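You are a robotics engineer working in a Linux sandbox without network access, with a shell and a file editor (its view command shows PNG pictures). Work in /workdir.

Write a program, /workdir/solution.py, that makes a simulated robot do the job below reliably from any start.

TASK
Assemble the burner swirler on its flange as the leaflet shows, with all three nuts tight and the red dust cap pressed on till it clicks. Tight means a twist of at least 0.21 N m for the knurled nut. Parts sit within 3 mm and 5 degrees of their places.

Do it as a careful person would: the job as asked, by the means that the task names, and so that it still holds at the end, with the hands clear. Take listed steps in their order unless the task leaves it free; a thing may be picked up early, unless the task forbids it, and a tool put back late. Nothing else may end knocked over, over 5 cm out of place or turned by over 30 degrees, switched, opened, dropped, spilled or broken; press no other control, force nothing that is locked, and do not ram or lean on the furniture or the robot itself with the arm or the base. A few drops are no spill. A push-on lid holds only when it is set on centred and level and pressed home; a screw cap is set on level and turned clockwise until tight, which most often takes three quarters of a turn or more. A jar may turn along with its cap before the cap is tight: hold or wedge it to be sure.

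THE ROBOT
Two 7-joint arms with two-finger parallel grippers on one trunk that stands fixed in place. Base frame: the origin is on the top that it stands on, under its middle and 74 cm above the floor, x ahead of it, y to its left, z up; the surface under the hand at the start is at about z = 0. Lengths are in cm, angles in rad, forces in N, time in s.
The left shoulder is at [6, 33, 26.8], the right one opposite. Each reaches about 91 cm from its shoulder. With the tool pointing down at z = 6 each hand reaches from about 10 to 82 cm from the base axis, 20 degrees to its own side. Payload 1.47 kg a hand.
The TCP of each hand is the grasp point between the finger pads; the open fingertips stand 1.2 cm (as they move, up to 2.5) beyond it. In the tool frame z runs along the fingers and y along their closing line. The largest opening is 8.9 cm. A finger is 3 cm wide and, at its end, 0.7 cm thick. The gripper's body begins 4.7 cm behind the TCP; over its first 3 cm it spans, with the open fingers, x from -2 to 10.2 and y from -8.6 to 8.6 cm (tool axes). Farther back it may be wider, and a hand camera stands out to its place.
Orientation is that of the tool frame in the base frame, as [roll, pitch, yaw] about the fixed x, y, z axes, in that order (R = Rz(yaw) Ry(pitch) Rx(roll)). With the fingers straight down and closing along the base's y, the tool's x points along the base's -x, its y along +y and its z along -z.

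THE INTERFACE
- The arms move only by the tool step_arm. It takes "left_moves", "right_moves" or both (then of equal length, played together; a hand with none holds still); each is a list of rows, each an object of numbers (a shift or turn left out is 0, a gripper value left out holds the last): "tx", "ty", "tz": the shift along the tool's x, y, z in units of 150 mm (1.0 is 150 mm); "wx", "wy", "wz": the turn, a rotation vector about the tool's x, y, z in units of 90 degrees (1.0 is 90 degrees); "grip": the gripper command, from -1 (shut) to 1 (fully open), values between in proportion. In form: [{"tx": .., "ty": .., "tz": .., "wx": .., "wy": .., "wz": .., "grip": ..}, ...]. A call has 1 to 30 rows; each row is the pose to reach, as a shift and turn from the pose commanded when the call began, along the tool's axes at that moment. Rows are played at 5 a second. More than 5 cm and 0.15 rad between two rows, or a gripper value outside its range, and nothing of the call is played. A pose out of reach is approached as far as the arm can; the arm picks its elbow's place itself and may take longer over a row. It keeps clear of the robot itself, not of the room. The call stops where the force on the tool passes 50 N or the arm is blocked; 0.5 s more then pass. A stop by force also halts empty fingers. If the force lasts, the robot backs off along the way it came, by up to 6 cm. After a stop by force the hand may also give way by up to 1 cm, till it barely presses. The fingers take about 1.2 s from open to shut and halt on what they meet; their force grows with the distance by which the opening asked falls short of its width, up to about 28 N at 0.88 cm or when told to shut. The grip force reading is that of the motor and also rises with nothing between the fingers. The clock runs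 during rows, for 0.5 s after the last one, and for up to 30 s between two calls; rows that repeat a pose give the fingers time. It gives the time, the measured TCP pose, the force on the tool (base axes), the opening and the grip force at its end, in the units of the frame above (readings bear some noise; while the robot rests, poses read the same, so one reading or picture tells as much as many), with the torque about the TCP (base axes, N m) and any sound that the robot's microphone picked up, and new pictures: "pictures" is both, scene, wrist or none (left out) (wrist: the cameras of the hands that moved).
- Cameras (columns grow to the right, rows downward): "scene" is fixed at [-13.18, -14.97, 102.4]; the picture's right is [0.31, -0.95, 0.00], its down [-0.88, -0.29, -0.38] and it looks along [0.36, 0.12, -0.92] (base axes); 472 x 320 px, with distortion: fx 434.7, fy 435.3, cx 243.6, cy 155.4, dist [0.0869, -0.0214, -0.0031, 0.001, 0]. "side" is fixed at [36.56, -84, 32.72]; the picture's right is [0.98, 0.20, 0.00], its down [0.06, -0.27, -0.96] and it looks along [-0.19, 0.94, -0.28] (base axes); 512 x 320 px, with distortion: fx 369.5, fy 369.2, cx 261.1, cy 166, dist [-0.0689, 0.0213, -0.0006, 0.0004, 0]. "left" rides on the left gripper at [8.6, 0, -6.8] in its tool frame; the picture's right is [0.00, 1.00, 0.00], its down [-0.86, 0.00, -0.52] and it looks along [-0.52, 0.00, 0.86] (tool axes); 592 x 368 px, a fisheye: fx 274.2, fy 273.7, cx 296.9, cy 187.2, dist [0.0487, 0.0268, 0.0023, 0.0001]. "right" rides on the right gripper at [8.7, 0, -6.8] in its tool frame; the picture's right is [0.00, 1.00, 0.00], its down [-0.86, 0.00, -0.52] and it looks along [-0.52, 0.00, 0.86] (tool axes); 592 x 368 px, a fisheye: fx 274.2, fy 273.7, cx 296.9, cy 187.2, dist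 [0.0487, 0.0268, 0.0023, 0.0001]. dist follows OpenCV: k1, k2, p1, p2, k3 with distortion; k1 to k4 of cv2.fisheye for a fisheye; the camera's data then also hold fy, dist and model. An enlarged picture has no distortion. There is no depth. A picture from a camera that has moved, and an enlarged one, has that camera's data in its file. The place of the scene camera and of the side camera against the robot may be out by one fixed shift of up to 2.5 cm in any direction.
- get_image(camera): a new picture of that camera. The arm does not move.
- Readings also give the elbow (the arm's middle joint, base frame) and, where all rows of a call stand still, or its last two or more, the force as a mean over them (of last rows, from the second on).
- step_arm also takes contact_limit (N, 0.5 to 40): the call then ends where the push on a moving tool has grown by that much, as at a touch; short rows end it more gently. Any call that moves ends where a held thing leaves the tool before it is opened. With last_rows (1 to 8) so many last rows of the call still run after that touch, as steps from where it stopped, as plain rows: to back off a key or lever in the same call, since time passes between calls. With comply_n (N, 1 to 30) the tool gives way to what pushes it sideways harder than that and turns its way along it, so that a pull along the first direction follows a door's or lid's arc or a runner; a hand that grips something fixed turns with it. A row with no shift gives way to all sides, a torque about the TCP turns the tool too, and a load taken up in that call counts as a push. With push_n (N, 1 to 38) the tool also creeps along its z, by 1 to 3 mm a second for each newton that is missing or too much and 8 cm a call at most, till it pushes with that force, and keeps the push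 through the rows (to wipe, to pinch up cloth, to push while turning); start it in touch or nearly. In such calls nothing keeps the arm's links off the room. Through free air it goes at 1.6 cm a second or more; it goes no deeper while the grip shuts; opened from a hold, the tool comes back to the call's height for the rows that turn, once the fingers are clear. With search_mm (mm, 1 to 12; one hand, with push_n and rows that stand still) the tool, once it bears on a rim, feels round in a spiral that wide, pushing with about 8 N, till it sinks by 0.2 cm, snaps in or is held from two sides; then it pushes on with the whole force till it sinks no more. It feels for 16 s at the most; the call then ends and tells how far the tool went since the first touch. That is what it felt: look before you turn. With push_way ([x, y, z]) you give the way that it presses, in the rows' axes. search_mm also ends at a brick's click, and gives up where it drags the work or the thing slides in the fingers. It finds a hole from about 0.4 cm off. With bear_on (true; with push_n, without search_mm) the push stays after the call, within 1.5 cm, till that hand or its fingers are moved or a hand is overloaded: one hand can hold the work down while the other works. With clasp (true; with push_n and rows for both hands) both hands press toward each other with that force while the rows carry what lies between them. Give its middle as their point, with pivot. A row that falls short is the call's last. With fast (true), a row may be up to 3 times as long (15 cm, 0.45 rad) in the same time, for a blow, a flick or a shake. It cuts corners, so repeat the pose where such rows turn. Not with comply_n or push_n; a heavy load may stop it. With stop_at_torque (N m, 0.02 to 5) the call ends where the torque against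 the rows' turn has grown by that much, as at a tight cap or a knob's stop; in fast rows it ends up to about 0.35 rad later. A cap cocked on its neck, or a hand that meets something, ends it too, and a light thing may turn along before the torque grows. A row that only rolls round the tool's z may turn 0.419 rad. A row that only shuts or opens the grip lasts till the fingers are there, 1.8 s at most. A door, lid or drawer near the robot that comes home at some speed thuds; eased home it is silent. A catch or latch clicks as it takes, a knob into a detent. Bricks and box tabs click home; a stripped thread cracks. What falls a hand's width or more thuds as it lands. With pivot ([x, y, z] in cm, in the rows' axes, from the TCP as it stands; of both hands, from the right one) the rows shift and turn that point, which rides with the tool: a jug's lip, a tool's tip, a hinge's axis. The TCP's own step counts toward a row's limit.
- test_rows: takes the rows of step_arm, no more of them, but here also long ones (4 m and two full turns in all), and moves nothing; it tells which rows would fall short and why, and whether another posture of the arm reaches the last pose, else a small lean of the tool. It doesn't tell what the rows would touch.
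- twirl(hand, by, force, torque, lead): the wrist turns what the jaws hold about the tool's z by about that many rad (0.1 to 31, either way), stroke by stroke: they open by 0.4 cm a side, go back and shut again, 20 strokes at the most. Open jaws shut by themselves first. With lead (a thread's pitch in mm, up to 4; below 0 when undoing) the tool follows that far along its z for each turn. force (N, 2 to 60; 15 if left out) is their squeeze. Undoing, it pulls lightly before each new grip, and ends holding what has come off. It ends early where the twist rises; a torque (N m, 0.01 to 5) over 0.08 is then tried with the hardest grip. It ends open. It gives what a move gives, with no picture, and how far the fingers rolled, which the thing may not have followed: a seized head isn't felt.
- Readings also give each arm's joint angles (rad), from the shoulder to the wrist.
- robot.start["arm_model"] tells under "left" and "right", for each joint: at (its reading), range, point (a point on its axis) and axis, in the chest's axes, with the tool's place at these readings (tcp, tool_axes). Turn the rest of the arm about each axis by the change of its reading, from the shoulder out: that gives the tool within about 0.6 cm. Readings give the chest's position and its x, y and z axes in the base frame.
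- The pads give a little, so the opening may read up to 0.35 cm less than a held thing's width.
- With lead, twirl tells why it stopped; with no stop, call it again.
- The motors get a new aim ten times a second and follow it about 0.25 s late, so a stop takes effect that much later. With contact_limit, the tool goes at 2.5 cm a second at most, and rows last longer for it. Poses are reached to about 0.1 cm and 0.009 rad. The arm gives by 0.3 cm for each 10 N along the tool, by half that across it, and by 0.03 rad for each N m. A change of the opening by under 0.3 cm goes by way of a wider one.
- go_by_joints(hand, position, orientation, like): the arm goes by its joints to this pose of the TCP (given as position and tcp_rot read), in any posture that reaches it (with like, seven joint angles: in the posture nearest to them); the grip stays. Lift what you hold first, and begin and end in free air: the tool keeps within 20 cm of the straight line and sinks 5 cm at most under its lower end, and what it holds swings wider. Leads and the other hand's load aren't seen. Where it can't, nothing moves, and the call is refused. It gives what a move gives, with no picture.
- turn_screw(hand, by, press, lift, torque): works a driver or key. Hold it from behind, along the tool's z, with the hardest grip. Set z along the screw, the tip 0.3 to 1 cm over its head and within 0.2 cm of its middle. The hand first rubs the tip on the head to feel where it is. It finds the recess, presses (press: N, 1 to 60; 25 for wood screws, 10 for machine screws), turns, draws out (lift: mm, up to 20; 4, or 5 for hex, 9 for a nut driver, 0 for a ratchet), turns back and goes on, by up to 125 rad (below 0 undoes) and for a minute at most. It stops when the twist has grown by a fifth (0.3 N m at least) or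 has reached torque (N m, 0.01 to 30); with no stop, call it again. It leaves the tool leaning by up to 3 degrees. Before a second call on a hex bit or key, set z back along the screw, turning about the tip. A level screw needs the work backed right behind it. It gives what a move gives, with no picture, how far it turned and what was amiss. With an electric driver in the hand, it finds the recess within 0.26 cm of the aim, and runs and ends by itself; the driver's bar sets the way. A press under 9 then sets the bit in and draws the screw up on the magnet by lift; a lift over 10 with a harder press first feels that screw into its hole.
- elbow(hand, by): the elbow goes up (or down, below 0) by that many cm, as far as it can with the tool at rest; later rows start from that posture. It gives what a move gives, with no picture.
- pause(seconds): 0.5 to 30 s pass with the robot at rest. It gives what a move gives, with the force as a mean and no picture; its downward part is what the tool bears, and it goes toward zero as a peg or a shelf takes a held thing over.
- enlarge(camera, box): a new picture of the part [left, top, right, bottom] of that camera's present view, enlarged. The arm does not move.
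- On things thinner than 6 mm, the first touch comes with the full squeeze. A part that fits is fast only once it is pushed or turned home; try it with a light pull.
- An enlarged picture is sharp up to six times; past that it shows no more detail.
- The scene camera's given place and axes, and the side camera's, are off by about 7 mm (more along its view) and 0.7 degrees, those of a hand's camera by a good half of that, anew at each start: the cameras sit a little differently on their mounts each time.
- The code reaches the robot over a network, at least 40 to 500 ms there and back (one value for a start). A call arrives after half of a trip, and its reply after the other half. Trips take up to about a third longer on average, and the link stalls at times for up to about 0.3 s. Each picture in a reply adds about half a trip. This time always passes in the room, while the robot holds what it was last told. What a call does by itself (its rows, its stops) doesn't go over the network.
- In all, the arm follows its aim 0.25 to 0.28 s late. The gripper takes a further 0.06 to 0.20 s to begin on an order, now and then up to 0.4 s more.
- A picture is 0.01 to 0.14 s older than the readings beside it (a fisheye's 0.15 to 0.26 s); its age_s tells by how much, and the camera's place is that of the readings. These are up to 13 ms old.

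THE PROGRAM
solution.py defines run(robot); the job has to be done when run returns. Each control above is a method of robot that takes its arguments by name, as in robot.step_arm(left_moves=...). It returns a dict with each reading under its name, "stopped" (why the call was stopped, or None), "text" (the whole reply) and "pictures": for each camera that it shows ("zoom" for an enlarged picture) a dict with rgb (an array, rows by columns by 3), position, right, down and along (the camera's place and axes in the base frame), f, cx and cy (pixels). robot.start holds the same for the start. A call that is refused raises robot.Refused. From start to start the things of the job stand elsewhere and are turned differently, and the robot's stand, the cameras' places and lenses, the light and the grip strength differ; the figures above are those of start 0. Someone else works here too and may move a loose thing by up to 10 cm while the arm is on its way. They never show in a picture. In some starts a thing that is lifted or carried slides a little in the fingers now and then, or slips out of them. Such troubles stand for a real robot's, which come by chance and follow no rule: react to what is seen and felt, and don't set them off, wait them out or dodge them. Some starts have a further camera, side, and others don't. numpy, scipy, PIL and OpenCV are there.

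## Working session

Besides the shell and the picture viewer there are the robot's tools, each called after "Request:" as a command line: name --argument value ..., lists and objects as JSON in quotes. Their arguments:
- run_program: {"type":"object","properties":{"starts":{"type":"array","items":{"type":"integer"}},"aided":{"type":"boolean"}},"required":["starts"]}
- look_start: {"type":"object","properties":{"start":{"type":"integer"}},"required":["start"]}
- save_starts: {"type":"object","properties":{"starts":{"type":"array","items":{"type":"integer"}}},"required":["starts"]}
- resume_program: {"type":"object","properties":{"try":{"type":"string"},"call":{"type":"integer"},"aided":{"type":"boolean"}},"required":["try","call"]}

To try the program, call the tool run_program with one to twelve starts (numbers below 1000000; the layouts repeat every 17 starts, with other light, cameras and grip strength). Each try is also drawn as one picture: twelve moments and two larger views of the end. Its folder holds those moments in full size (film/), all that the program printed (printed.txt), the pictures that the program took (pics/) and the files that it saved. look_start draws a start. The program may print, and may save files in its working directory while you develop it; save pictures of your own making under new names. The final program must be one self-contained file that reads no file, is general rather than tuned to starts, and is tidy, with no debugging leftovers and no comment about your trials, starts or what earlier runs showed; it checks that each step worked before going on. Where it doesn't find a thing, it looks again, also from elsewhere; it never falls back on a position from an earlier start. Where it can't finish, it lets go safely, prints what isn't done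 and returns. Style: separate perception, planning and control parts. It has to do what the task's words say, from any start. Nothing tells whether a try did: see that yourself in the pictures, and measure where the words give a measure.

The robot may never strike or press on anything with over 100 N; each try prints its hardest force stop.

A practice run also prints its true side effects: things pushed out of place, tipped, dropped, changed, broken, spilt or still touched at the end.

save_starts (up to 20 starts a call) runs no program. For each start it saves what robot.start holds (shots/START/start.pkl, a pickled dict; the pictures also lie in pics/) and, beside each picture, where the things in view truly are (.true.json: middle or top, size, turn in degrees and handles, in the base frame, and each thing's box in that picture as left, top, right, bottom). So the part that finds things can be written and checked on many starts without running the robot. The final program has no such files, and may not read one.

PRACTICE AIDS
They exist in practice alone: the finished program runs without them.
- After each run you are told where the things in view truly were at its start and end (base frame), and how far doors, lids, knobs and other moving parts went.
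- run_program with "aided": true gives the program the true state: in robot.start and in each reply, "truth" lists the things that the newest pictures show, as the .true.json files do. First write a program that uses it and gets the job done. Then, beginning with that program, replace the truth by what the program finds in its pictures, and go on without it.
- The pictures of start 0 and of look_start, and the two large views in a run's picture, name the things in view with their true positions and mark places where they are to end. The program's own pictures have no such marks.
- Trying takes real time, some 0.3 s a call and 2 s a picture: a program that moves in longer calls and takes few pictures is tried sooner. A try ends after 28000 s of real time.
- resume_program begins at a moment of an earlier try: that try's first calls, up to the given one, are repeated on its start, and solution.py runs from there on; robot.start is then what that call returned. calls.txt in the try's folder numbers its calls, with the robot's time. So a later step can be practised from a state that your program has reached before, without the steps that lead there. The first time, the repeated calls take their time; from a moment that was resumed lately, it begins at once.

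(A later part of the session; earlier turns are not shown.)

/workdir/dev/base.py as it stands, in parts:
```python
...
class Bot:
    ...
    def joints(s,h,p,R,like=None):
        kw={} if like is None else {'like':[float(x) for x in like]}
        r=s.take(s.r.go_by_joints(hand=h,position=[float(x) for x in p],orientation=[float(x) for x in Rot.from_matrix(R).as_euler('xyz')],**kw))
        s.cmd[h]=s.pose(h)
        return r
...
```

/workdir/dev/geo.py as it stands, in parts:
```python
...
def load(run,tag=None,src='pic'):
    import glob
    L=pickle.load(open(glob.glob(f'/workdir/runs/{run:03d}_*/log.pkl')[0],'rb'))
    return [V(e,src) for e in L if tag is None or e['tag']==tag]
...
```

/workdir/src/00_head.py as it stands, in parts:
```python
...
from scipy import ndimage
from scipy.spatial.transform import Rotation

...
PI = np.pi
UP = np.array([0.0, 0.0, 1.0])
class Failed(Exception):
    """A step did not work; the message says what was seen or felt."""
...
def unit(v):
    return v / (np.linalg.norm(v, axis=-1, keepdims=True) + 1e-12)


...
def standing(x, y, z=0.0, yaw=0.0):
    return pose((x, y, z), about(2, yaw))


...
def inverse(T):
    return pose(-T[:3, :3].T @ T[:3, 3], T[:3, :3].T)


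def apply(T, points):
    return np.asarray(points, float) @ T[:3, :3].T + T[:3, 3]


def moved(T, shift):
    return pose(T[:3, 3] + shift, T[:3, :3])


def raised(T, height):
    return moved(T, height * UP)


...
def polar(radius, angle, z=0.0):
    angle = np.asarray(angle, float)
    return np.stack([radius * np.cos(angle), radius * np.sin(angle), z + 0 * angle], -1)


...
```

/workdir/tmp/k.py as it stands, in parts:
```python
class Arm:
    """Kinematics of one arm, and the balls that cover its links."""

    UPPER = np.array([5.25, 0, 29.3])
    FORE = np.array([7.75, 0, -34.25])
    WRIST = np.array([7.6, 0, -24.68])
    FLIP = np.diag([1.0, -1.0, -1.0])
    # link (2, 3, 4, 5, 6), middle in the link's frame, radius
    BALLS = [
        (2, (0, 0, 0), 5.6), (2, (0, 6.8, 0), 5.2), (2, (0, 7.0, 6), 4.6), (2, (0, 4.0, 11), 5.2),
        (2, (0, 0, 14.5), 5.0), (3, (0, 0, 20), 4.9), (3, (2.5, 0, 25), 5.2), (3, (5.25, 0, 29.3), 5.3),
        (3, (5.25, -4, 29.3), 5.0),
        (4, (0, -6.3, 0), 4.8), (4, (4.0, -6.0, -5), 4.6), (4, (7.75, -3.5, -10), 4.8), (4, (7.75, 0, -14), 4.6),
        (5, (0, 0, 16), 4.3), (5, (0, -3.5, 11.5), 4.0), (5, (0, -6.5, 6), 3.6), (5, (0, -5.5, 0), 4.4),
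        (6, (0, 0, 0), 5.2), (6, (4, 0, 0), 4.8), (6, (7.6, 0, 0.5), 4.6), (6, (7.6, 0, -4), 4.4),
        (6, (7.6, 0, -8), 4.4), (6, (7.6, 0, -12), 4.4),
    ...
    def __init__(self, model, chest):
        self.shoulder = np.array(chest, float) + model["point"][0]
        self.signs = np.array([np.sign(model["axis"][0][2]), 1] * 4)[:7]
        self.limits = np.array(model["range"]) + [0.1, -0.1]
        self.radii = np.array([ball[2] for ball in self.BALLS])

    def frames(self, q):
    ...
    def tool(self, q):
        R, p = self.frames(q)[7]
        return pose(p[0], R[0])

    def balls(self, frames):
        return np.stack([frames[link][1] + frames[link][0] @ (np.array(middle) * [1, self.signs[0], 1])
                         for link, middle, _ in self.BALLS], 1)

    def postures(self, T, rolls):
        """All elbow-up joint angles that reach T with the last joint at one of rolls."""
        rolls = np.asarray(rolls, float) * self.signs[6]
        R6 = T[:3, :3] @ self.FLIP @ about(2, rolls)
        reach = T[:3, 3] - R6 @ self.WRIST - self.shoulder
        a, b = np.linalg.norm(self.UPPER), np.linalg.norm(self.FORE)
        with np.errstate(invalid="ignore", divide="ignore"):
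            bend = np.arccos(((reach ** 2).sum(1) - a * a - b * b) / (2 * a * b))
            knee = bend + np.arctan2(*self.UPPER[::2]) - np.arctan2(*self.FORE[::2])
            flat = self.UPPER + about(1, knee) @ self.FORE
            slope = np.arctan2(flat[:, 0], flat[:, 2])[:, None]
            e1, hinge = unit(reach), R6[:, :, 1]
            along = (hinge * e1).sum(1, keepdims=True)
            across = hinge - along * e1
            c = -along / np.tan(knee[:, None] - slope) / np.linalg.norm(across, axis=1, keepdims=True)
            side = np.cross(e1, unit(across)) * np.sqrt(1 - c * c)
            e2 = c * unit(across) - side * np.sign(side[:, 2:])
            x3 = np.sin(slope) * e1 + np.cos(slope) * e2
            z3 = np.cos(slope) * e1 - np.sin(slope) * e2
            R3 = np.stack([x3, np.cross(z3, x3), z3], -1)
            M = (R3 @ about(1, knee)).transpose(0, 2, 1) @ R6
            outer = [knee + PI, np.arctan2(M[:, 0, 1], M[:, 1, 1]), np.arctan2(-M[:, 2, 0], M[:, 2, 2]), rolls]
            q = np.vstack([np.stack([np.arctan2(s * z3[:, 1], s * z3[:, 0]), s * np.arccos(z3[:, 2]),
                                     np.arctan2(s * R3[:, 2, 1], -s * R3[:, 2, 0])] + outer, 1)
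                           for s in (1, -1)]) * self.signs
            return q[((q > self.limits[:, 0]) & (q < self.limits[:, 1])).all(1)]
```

View /workdir/tmp/a.png

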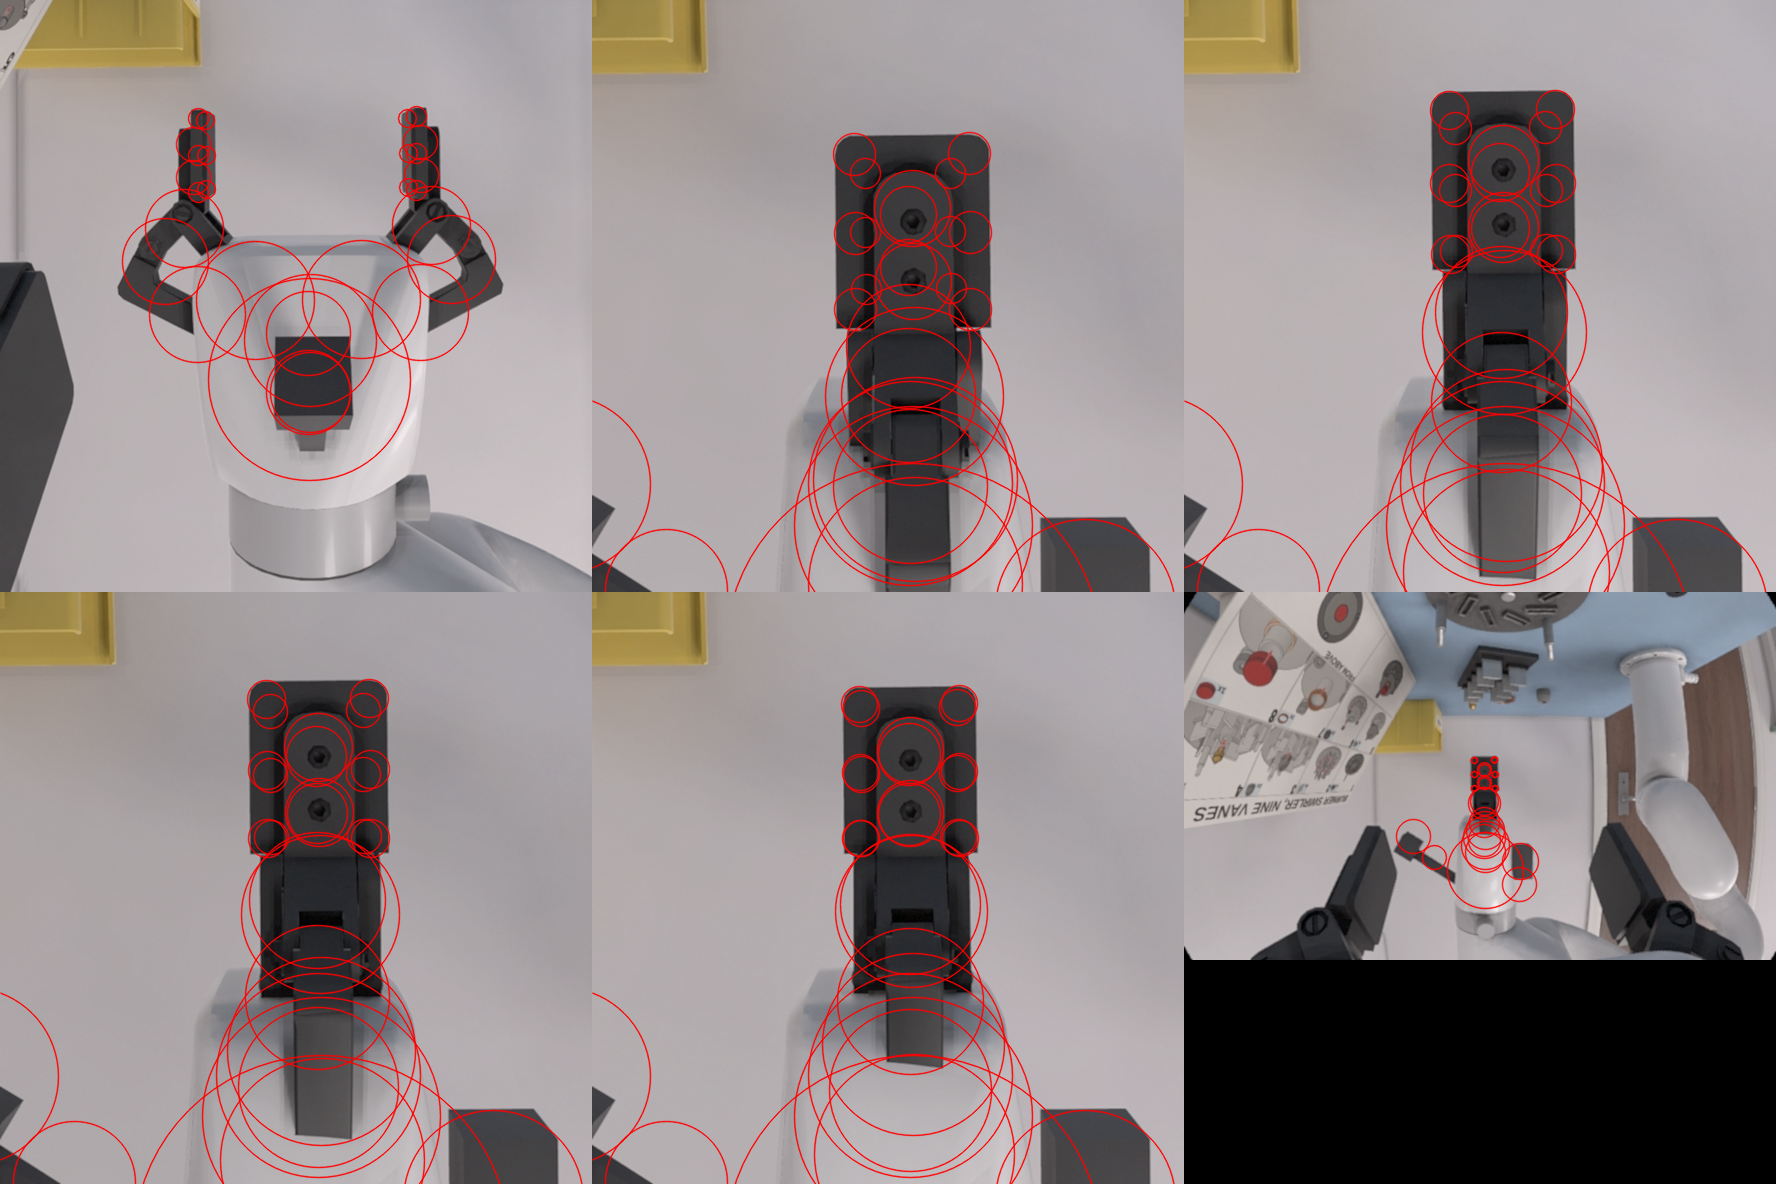

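```bash
cd /workdir
cat > src/10_models.py <<'EOF'


# ======================================================================
# Models: the parts as the leaflet shows them, and the robot's body
# ======================================================================

@dataclass
class Shape:
    """Points on a thing's edges with their directions, and the solids that fill it."""
    points: np.ndarray = field(default_factory=lambda: np.zeros((0, 3)))
    tangents: np.ndarray = field(default_factory=lambda: np.zeros((0, 3)))
    drums: list = field(default_factory=list)    # (pose of the middle, radius, half height)
    blocks: list = field(default_factory=list)   # (pose of the middle, half sizes)

    def __add__(self, other):
        return Shape(np.vstack([self.points, other.points]), np.vstack([self.tangents, other.tangents]),
                     self.drums + other.drums, self.blocks + other.blocks)

    def at(self, T):
        return Shape(apply(T, self.points), self.tangents @ T[:3, :3].T,
                     [(T @ M, r, h) for M, r, h in self.drums], [(T @ M, s) for M, s in self.blocks])

    def distance(self, points):
        """How far each point is from the solids; below 0 inside."""
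        best = np.full(points.shape[:-1], 99.0)
        gaps = [np.abs(apply(inverse(M), points)) - half for M, half in self.blocks]
        for M, radius, half in self.drums:
            p = apply(inverse(M), points)
            gaps.append(np.stack([np.hypot(p[..., 0], p[..., 1]) - radius, np.abs(p[..., 2]) - half], -1))
        for gap in gaps:
            best = np.minimum(best, np.linalg.norm(np.maximum(gap, 0), axis=-1) + np.minimum(gap.max(-1), 0))
        return best

    def hides(self, points, eye, skin=0.02):
        """Whether a solid lies between each point and the eye."""
        hidden = np.zeros(len(points), bool)
        solids = [(M, half - skin, 0) for M, half in self.blocks]
        solids += [(M, np.array([r, r, h]) - skin, r - skin) for M, r, h in self.drums]
        for M, half, radius in solids:
            p = apply(inverse(M), points)
            ray = apply(inverse(M), eye) - p + 1e-9
            a, b = (-half - p) / ray, (half - p) / ray
            enter, leave = np.minimum(a, b).max(1), np.maximum(a, b).min(1)
            if radius:
                square = (ray[:, :2] ** 2).sum(1)
                middle = -(p[:, :2] * ray[:, :2]).sum(1) / square
                chord = np.sqrt(np.maximum(middle ** 2 - ((p[:, :2] ** 2).sum(1) - radius ** 2) / square, 0))
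                enter, leave = np.maximum(enter, middle - chord), np.minimum(leave, middle + chord)
            hidden |= (leave > enter) & (leave > 0) & (enter < 1)
        return hidden


def circle(radius, z, count=40):
    angles = np.arange(count) * 2 * PI / count
    return Shape(polar(radius, angles, z), polar(1, angles + PI / 2))


def line(a, b, spacing=0.3):
    a, b = np.array(a, float), np.array(b, float)
    count = max(3, int(np.linalg.norm(b - a) / spacing))
    return Shape(a + (b - a) * (np.arange(count)[:, None] + 0.5) / count, np.tile(unit(b - a), (count, 1)))


def oblong(length, width, z, spacing=0.3):
    corners = [(sx * length / 2, sy * width / 2, z) for sx, sy in ((1, 1), (-1, 1), (-1, -1), (1, -1))]
    return sum((line(corners[i - 1], corners[i], spacing) for i in range(4)), Shape())


def drum(radius, bottom, top):
    return Shape(drums=[(standing(0, 0, (bottom + top) / 2), radius, (top - bottom) / 2)])


def block(length, width, bottom, top):
    return Shape(blocks=[(standing(0, 0, (bottom + top) / 2), np.array([length, width, top - bottom]) / 2)])


def copies(shape, places):
    return sum((shape.at(T) for T in places), Shape())


@dataclass(eq=False)
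class Kind:
    name: str
    shape: Shape
    radius: float           # of its outline on the table
    height: float
    width: float = 0.0      # between the pads
    tips: float = 0.0       # the fingertips' height over its foot when it is held
    play: float = 1.6       # how much wider than that the fingers open round it
    period: float = 0.0     # the turn that leaves it looking the same; 0 if it is round


def around(radius, first, count, z, turn=0.0):
    angles = np.radians(first) + np.arange(count) * 2 * PI / count
    return [standing(*polar(radius, a, z), a + np.radians(turn)) for a in angles]


SLOTS = around(5.2, 20, 9, 1.0, turn=40)
STUDS = around(8.0, 90, 3, 0.0)
POCKETS = [standing(x, 3.6 * (i - (n - 1) / 2), 1.2) for x, n in ((2.7, 5), (-2.7, 4)) for i in range(n)]

STUD = circle(0.3, 7.0, 24) + drum(0.4, 5.0, 6.85) + drum(0.7, 1.0, 5.0)
FLANGE = Kind("flange", circle(9.33, 0.97, 120) + drum(9.3, 0, 0.97) + circle(0.65, 2.0, 24) + drum(0.65, 1, 2.0)
              + copies(STUD, STUDS) + copies(oblong(3.85, 1.15, 0.6, 0.5), SLOTS),
              radius=9.4, height=7.0, period=2 * PI / 3)
RACK = Kind("vane holder", oblong(11, 17.5, 1.2, 0.6) + block(11, 17.5, 0, 1.2) + copies(block(3.8, 1.1, 0, 0.8), POCKETS),
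            radius=10.3, height=5.2, period=2 * PI)
VANE = Kind("vane", oblong(3.2, 0.5, 4.0, 0.2) + oblong(3.2, 0.5, 0, 0.2) + block(3.2, 0.5, 0, 4.0)
            + copies(line((0, 0, 0.2), (0, 0, 3.8)), [standing(x, y) for x in (-1.6, 1.6) for y in (-0.25, 0.25)]),
            radius=1.6, height=4.0, width=0.5, tips=2.0, play=1.0, period=PI)
CONE = Kind("hub cone", circle(1.7, 0) + circle(1.7, 1.65) + circle(1.3, 3.12) + circle(0.85, 3.12)
            + drum(1.7, 0, 1.65) + drum(1.45, 1.65, 2.5) + drum(1.3, 2.5, 3.12),
            radius=1.7, height=3.2, width=3.4, tips=0.6, play=1.0)
NOZZLE = Kind("nozzle", circle(0.65, 0, 24) + circle(1.0, 1.2) + circle(1.0, 2.35) + circle(0.3, 3.2, 16)
              + circle(0.13, 3.2, 12) + drum(0.65, 0, 1.2) + drum(1.0, 1.2, 2.35) + drum(0.5, 2.35, 2.9),
              radius=1.0, height=3.2, width=2.0, tips=1.4, play=1.2)
LUG = circle(1.3, 0.6, 24) + circle(0.48, 0.6, 20) + drum(1.3, 0, 0.6)
COVER = Kind("cover", circle(7.1, 0.4, 90) + drum(7.1, 0, 0.4) + circle(2.17, 3.95) + circle(1.8, 3.95)
             + drum(2.17, 0.4, 3.95) + copies(LUG, STUDS),
             radius=7.1, height=3.95, width=4.34, tips=1.2, period=2 * PI / 3)
NUT = Kind("nut", circle(1.36, 0.55) + circle(1.36, 1.6) + circle(0.46, 1.6, 24)
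           + drum(0.85, 0, 0.55) + drum(1.36, 0.55, 1.6),
           radius=1.36, height=1.6, width=2.72, tips=0.45)
RING = Kind("copper ring", circle(2.78, 0, 48) + circle(2.78, 0.9, 48) + circle(2.3, 0.9, 48) + drum(2.78, 0, 0.9),
            radius=2.78, height=0.9, width=5.56, tips=0.2)
CAP = Kind("dust cap", circle(2.58, 0, 48) + circle(2.56, 1.52, 48) + drum(2.56, 0, 1.52),
           radius=2.58, height=1.62, width=5.16, tips=0.3)

# The leaflet's steps: each part with the places of its foot in the flange's frame.
STEPS = [(VANE, SLOTS), (CONE, [standing(0, 0, 1.0)]), (NOZZLE, [standing(0, 0, 3.0)]),
         (COVER, [standing(0, 0, 5.0)]), (NUT, [raised(T, 5.6) for T in STUDS]),
         (RING, [standing(0, 0, 5.4)]), (CAP, [standing(0, 0, 7.8)])]


@dataclass(eq=False)
class Thing:
    """Something in the room, and the parts (kind, place in its frame) that it carries."""
    kind: Kind
    T: np.ndarray
    carries: list = field(default_factory=list)

    def shape(self):
        return sum((kind.shape.at(place) for kind, place in self.carries), self.kind.shape)

    def solid(self):
        return self.shape().at(self.T)


def fingertips(opening):
    """How far the fingertips stand beyond the TCP."""
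    return np.sqrt(5.5 ** 2 - (0.49 * opening - 0.8145) ** 2) - 3.004


def finger_shape(opening):
    """The fingers as the hand's camera sees them, in the tool's frame."""
    tip, side = fingertips(opening), opening / 2
    finger = (block(3.2, 0.8, tip - 4.1, tip + 0.05).at(standing(0, side + 0.35))
              + block(1.8, 0.8, tip - 4.1, tip - 0.7).at(standing(0, side + 1.1))
              + block(3.6, 4.0, -9, tip - 4.0).at(standing(0, side + 1.2)))
    return finger + finger.at(standing(0, 0, 0, PI)) + block(4.4, 10, -14, -4.7)


def hand_balls(opening):
    """Balls (x, y, z, radius) in the tool's frame that cover the hand and its camera."""
    tip, side = fingertips(opening), opening / 2
    finger = [(x, side + 0.35, tip - back, 0.42) for x in (-1.2, 0, 1.2) for back in (0.42, 2, 3.6)]
    finger += [(0, side + 0.75, tip - 1.5, 0.8), (0, side + 0.75, tip - 3, 0.8), (0, side + 1.2, tip - 5.3, 1.8),
               (0, 0.4 * opening + 3.2, -6, 2.0), (0, 0.2 * opening + 3.3, -8, 2.2), (0, 2.4, -7.2, 2.7),
               (-4.2, 1, -9, 2.1), (-4.2, 1, -11.5, 2.1), (0, 3.8, -16, 1.9)]
    return np.vstack([finger, np.array(finger) * [1, -1, 1, 1],
                      [(0, 0, -11, 4.6), (9.2, 0, -7.8, 2.4), (5.8, 0, -10, 1.5)]])


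def pole_balls():
    """Balls that cover the camera pole between the arms."""
    mast = [(-0.29 * (z - 12), 0, z, 2.3) for z in np.arange(14, 84, 3.0)]
    foot = [(*polar(2.5, a)[:2], z, 2.7) for a in np.arange(8) * PI / 4 for z in (2, 6)]
    return np.array(mast + foot + [(x, 0, 11, 3.2 if x < -5 else 2.6) for x in np.arange(-8.5, 8, 2.6)])


EOF
python3 - <<'EOF'
s=open('/workdir/tmp/k.py').read()
s=s.replace('''        self.radii = np.array([ball[2] for ball in self.BALLS])
''','''        self.links = np.array([ball[0] for ball in self.BALLS])
        self.radii = np.array([ball[2] for ball in self.BALLS])
        column = [(0, 0, z, 5.2) for z in (5, 9, 13, 17, 21)] + [(-7.5, 0, 3, 2.8)]
        column += [(*polar(5.3, a)[:2], 0.3, 1.2) for a in np.arange(14) * PI / 7]
        self.column = np.array(column) + [*self.shoulder[:2], 0, 0]
''')
s=s.replace('"""All elbow-up joint angles that reach T with the last joint at one of rolls."""','"""Two elbow-up postures that reach T for each angle of the last joint; nan where there is none."""')
s=s.replace("            return q[((q > self.limits[:, 0]) & (q < self.limits[:, 1])).all(1)]\n","            q[~((q > self.limits[:, 0]) & (q < self.limits[:, 1])).all(1)] = np.nan\n        return q\n")
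s=s.replace("# link (2, 3, 4, 5, 6), middle in the link's frame, radius","# link, middle in the right arm's link frame (the left arm mirrors it), radius")
open('/workdir/src/10_models.py','a').write(s)
EOF
cat > src/30_planning.py <<'EOF'


# ======================================================================
# Planning: what is in the way, which posture reaches a pose, and by which route
# ======================================================================

@dataclass
class Room:
    """The walls, the tall things on the table, and the things of the job."""
    table: np.ndarray = None                      # its pose; the top spans 0 to size along x and y
    size: np.ndarray = None
    walls: list = field(default_factory=list)     # (outward normal, offset)
    gaps: np.ndarray = None                       # distance to the tall things, on a 1 cm grid over the table
    things: list = field(default_factory=list)

    def distance(self, points):
        """How far each point is from the walls and the tall things, less what they may be off by."""
        best = np.full(points.shape[:-1], 99.0)
        for normal, offset in self.walls:
            best = np.minimum(best, offset - points @ normal - 1.0)
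        if self.gaps is not None:
            p = apply(inverse(self.table), points)
            inside = np.clip(p, 0, np.array(self.gaps.shape) - 1)
            gap = ndimage.map_coordinates(self.gaps, np.moveaxis(inside, -1, 0), order=1)
            best = np.minimum(best, np.hypot(gap, np.linalg.norm(p - inside, axis=-1)) - 0.8)
        return best

    def of_kind(self, kind):
        return [thing for thing in self.things if thing.kind is kind]


@dataclass
class Reach:
    """A posture for the first of some poses, the room left round the arm in all of them, and its cost."""
    T: np.ndarray
    q: np.ndarray
    clearance: float
    cost: float


def ball_gaps(middles, radii, others):
    """For each posture, the least gap between its balls (n, m, 3) and other balls, fixed or per posture."""
    squares = ((middles ** 2).sum(-1)[..., None] + (others[..., :3] ** 2).sum(-1)[..., None, :]
               - 2 * middles @ np.swapaxes(others[..., :3], -1, -2))
    return (np.sqrt(np.maximum(squares, 0)) - radii[:, None] - others[..., None, :, 3]).min((1, 2))


def body_balls(arm, q, opening):
    frames = arm.frames(q)
    hand = hand_balls(opening)
    return np.vstack([np.c_[arm.balls(frames)[0], arm.radii], arm.column,
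                      np.c_[apply(arm.tool(q), hand[:, :3]), hand[:, 3]]])


class Planner:
    """Plans for one arm while the other stands still."""

    ROLLS = np.arange(-2.9, 2.95, 0.145)
    AMPLE = 3.0   # more clearance than this is worth nothing

    def __init__(self, arm, room, other_balls, opening, load=None, touched=()):
        """load: points of what the hand holds, in the tool's frame; touched: things that the hand may be at."""
        self.arm, self.room = arm, room
        self.fixed = np.vstack([pole_balls(), other_balls + [0, 0, 0, 1.5]])
        self.hand = hand_balls(opening)
        if load is not None:
            self.hand = np.vstack([self.hand, np.c_[load, np.zeros(len(load))]])
        self.solids = [(thing, thing.solid()) for thing in room.things if thing not in touched]

    def hand_clearance(self, R, p):
        """The room left round the hand at tool poses R (n, 3, 3), p (n, 3)."""
        middles, radii = p[:, None] + self.hand[:, :3] @ R.transpose(0, 2, 1), self.hand[:, 3]
        gaps = self.room.distance(middles)
        for thing, solid in self.solids:
            near = np.linalg.norm(middles - thing.T[:3, 3], axis=-1) < thing.kind.radius + 14
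            if near.any():
                gaps[near] = np.minimum(gaps[near], 2 * solid.distance(middles[near]) - radii[np.nonzero(near)[1]] - 0.5)
        gaps = np.minimum((gaps - radii).min(1), ball_gaps(middles, radii, np.vstack([self.fixed, self.arm.column])))
        return np.where((middles[..., 2] - radii).min(1) < -0.1, -9.0, gaps)

    def arm_clearance(self, q):
        """The room left round the links, and between the hand and the upper arm, in postures (n, 7)."""
        arm, frames = self.arm, self.arm.frames(q)
        middles, (R, p) = arm.balls(frames), frames[7]
        bulky = self.hand[self.hand[:, 3] > 1]
        outer = np.concatenate([middles[:, arm.links > 4], p[:, None] + bulky[:, :3] @ R.transpose(0, 2, 1)], 1)
        outer_radii = np.r_[arm.radii[arm.links > 4], bulky[:, 3]]
        upper = np.concatenate([middles, np.broadcast_to(arm.radii[:, None], (len(p), len(arm.radii), 1))], -1)
        return np.min([(np.minimum(self.room.distance(middles), middles[..., 2] - 8) - arm.radii).min(1),
                       ball_gaps(middles, arm.radii, self.fixed),
                       ball_gaps(outer, outer_radii, arm.column[:5]),
                       ball_gaps(outer, outer_radii, upper[:, :6])], 0)

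    def clearance(self, q):
        return np.minimum(self.arm_clearance(q), self.hand_clearance(*self.arm.frames(q)[7]))

    def reach(self, poses, near, turn=0.0):
        """The best posture that passes through poses, and can roll the tool on by turn; None if there is none."""
        arm, stack = self.arm, np.array(poses)
        hand = self.hand_clearance(stack[:, :3, :3], stack[:, :3, 3]).min()
        if hand < 0:
            return None
        q = np.array([arm.postures(T, self.ROLLS) for T in poses])
        q = q[:, np.isfinite(q).all((0, 2))]
        q = q[:, (np.abs(q - q[0]).max((0, 2)) < 1.2) & (np.abs(q[0, :, 4]) < 2.0)
              & (np.abs(q[0, :, 6] + turn * arm.signs[6]) < 2.9)]
        if not q.size:
            return None
        clearance = np.minimum(hand, self.arm_clearance(q.reshape(-1, 7)).reshape(q.shape[:2]).min(0))
        to_limit = np.minimum(q - arm.limits[:, 0], arm.limits[:, 1] - q).min((0, 2))
        cost = (np.maximum(self.AMPLE - clearance, 0) ** 2 + 0.8 * q[0, :, 4] ** 2 + 0.25 * np.abs(q[0, :, 2])
                + 0.15 * np.abs(q[0] - near).max(1) + 8 * np.maximum(0.25 - to_limit, 0)
                + 6 * np.maximum(0.9 - q[:, :, 3].min(0), 0) + 4 * np.abs(q - q[0]).max((0, 2)) ** 2)
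        cost[clearance < 0] = np.inf
        best = cost.argmin()
        return Reach(poses[0], q[0, best], clearance[best], cost[best]) if np.isfinite(cost[best]) else None

    def free(self, a, b, margin):
        """Whether the straight way between two postures keeps the margin, or what its ends have."""
        count = int(np.abs(b - a).max() / 0.035) + 4
        clearance = self.clearance(a + (b - a) * np.linspace(0, 1, count)[:, None])
        share = np.linspace(0, 1, count)
        ease = margin * np.abs(b - a).max() / 0.25
        needed = np.minimum(margin, np.minimum(clearance[0] + ease * share, clearance[-1] + ease * (1 - share)) - 0.4)
        return (clearance >= needed).all()

    def route(self, start, goal, barred=()):
        """Postures that lead from start to goal by straight moves of the joints."""
        for margin in (2.0, 0.7):
            if ((tuple(start), tuple(goal)) not in barred) and self.free(start, goal, margin):
                return [goal]
            nodes = np.array([start, goal] + self.waypoints(start, goal, margin))
            cost = 0.6 + np.abs(nodes[:, None] - nodes).max(-1)
            cost += 0.02 * self.arm.frames(nodes)[7][1][:, 2]
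            known = set()
            while True:
                length, before = dijkstra(np.where(np.isfinite(cost), cost, 0), indices=0, return_predecessors=True)
                if not np.isfinite(length[1]):
                    break
                path = [1]
                while path[0] != 0:
                    path.insert(0, before[path[0]])
                for leg in zip(path, path[1:]):
                    a, b = nodes[list(leg)]
                    if leg not in known and ((tuple(a), tuple(b)) in barred or not self.free(a, b, margin)):
                        cost[leg] = np.inf
                        break
                    known.add(leg)
                else:
                    return list(nodes[path[1:]])
        raise Failed("no free way for the arm")

    def waypoints(self, start, goal, margin):
        """Postures over, and drawn back from, both ends of a move, and some in the open between them."""
        arm, nodes = self.arm, []
        for q in (start, goal, (start + goal) / 2):
            T = arm.tool(q)
            out = unit((T[:3, 3] - arm.shoulder) * [1, 1, 0])
            shifts = [h * UP for h in (4, 9, 16, 26)] + [-8 * T[:3, 2]]
            shifts += [h * UP + d * out for h in (6, 18) for d in (-12, 10)]
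            for shift in shifts:
                options = arm.postures(moved(T, shift), q[6] + np.linspace(-0.6, 0.6, 9))
                if np.isfinite(options).any():
                    nodes.append(options[np.nanargmin(np.abs(options - q).sum(1))])
            azimuth = np.arctan2(out[1], out[0])
            for roll in (0.0, q[6]):
                for lean, bend in ((-0.5, 2.3), (-0.2, 1.9)):
                    nodes.append(np.array([azimuth * arm.signs[0], lean, 0, bend, 0, PI - bend + lean, roll]))
        nodes = np.array(nodes)
        nodes = nodes[((nodes > arm.limits[:, 0]) & (nodes < arm.limits[:, 1])).all(1)]
        return list(nodes[self.clearance(nodes) >= margin])
EOF
sed -i 's/^from scipy.spatial.transform import Rotation/from scipy.sparse.csgraph import dijkstra\nfrom scipy.spatial.transform import Rotation/' src/00_head.py
cat > dev/build.py <<'EOF'
import glob,sys
s=''.join(open(f).read() for f in sorted(glob.glob('/workdir/src/*.py')))
for f in sys.argv[1:]: s+='\n\n'+open(f).read()
open('/workdir/solution.py','w').write(s)
EOF
cat > dev/lib.py <<'EOF'
import glob,pickle,sys,time
for _f in sorted(glob.glob('/workdir/src/*.py')): exec(compile(open(_f).read(),_f,'exec'))
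np.set_printoptions(precision=2,suppress=True,linewidth=170)
def rundir(n): return glob.glob(f'/workdir/runs/{n:03d}_*')[0]
def sheet(ims,cols,w=None,path='/workdir/tmp/a.png'):
    if w: ims=[cv2.resize(i,(w,int(i.shape[0]*w/i.shape[1])),interpolation=cv2.INTER_AREA) for i in ims]
    H=max(i.shape[0] for i in ims); W=max(i.shape[1] for i in ims); rows=-(-len(ims)//cols)
    o=np.zeros((rows*H,cols*W,3),np.uint8)
    for k,i in enumerate(ims): o[k//cols*H:k//cols*H+i.shape[0],k%cols*W:k%cols*W+i.shape[1]]=i if i.ndim==3 else i[...,None]
    cv2.imwrite(path,o[:,:,::-1])
EOF
python3 - <<'EOF'
import pickle
s=pickle.load(open('/workdir/shots/15/start.pkl','rb'))
print({k:v for k,v in s['pictures']['left'].items() if k!='rgb'}); print(s.keys())
L=pickle.load(open('/workdir/runs/015_start15/log.pkl','rb')); print({k:v for k,v in L[-1]['pic'].items() if k!='rgb'},L[-1]['box']); print(L[-1]['truth'])
EOF
```

```text
{'position': array([13.41, 69.72, 38.52]), 'right': array([-5.0e-04,  1.0e+00, -2.3e-03]), 'down': array([0.8563, 0.0016, 0.5165]), 'along': array([ 0.5165, -0.0016, -0.8563]), 'f': 274.2, 'cx': 296.9, 'cy': 187.2, 'fy': 273.7, 'dist': array([0.0487, 0.0268, 0.0023, 0.0001]), 'model': 'fisheye', 'age_s': 0.185}
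dict_keys(['stopped', 'text', 'clock', 'left_position', 'left_tcp_rot', 'left_force', 'left_moment', 'left_opening', 'left_finger_force', 'left_joint angles', 'left_elbow', 'right_position', 'right_tcp_rot', 'right_force', 'right_moment', 'right_opening', 'right_finger_force', 'right_joint angles', 'right_elbow', 'chest position', 'chest axes', 'pictures', 'arm_model'])
{'position': array([42.61, 20.81, 23.65]), 'right': array([ 0.5039, -0.8638,  0.0079]), 'down': array([-0.7377, -0.4256,  0.524 ]), 'along': array([-0.4492, -0.2699, -0.8517]), 'f': 1061.8, 'cx': 297.7, 'cy': 378.8, 'age_s': 0.228} [223.73862118  94.52137203 369.31362311 240.09637395]
[{'name': 'burner flange', 'centre': [35.2, 16.2, 3.5], 'size': [18.8, 18.8, 7.0], 'yaw': -74.0, 'tilt': 0, 'foot_top_z': [0.0, 7.0]}, {'name': 'swirl vane', 'centre': [30.0, 15.6, 3.0], 'size': [3.2, 0.5, 4.0], 'yaw': 46.0, 'tilt': 0, 'foot_top_z': [1.0, 5.0]}, {'name': 'fuel nozzle', 'centre': [35.2, 16.2, 4.6], 'size': [2.0, 2.0, 3.2], 'yaw': 145.0, 'tilt': 0, 'foot_top_z': [3.0, 6.2]}, {'name': 'outlet cover', 'centre': [34.3, 17.0, 6.9], 'size': [16.5, 16.4, 4.0], 'yaw': 46.0, 'tilt': 0, 'foot_top_z': [4.9, 8.9]}, {'name': 'copper seal ring', 'centre': [35.2, 16.3, 5.9], 'size': [5.6, 5.6, 0.9], 'yaw': -104.0, 'tilt': 0, 'foot_top_z': [5.4, 6.3]}, {'name': 'knurled nut', 'centre': [16.6, 11.8, 0.8], 'size': [2.8, 2.8, 1.6], 'yaw': -52.0, 'tilt': 0, 'foot_top_z': [0.0, 1.6]}, {'name': 'knurled nut', 'centre': [33.2, 8.5, 6.4], 'size': [2.8, 2.8, 1.6], 'yaw': 132.0, 'tilt': 0, 'foot_top_z': [5.6, 7.2]}, {'name': 'knurled nut', 'centre': [29.5, 21.8, 6.4], 'size': [2.8, 2.8, 1.6], 'yaw': -178.0, 'tilt': 0, 'foot_top_z': [5.6, 7.2]}, {'name': 'red dust cap', 'centre': [35.1, 16.3, 8.6], 'size': [5.2, 5.2, 1.6], 'yaw': 4.0,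 'tilt': 0, 'foot_top_z': [7.8, 9.4]}, {'name': 'vane holder', 'centre': [35.6, 40.8, 1.0], 'size': [17.6, 11.0, 2.0], 'yaw': -106.0, 'tilt': 0, 'foot_top_z': [0.0, 2.0]}, {'name': 'leaflet', 'centre': [60.8, 23.5, 13.3], 'size': [42.0, 19.3, 26.5], 'yaw': -92.0, 'tilt': 0, 'foot_top_z': [0.0, 26.5]}, {'name': 'parts bin', 'centre': [61.8, 66.0, 6.3], 'size': [15.0, 23.5, 12.5], 'yaw': -90.0, 'tilt': 0, 'foot_top_z': [0.0, 12.5], 'handles': [[50.4, 66.0, 6.5]]}]
```

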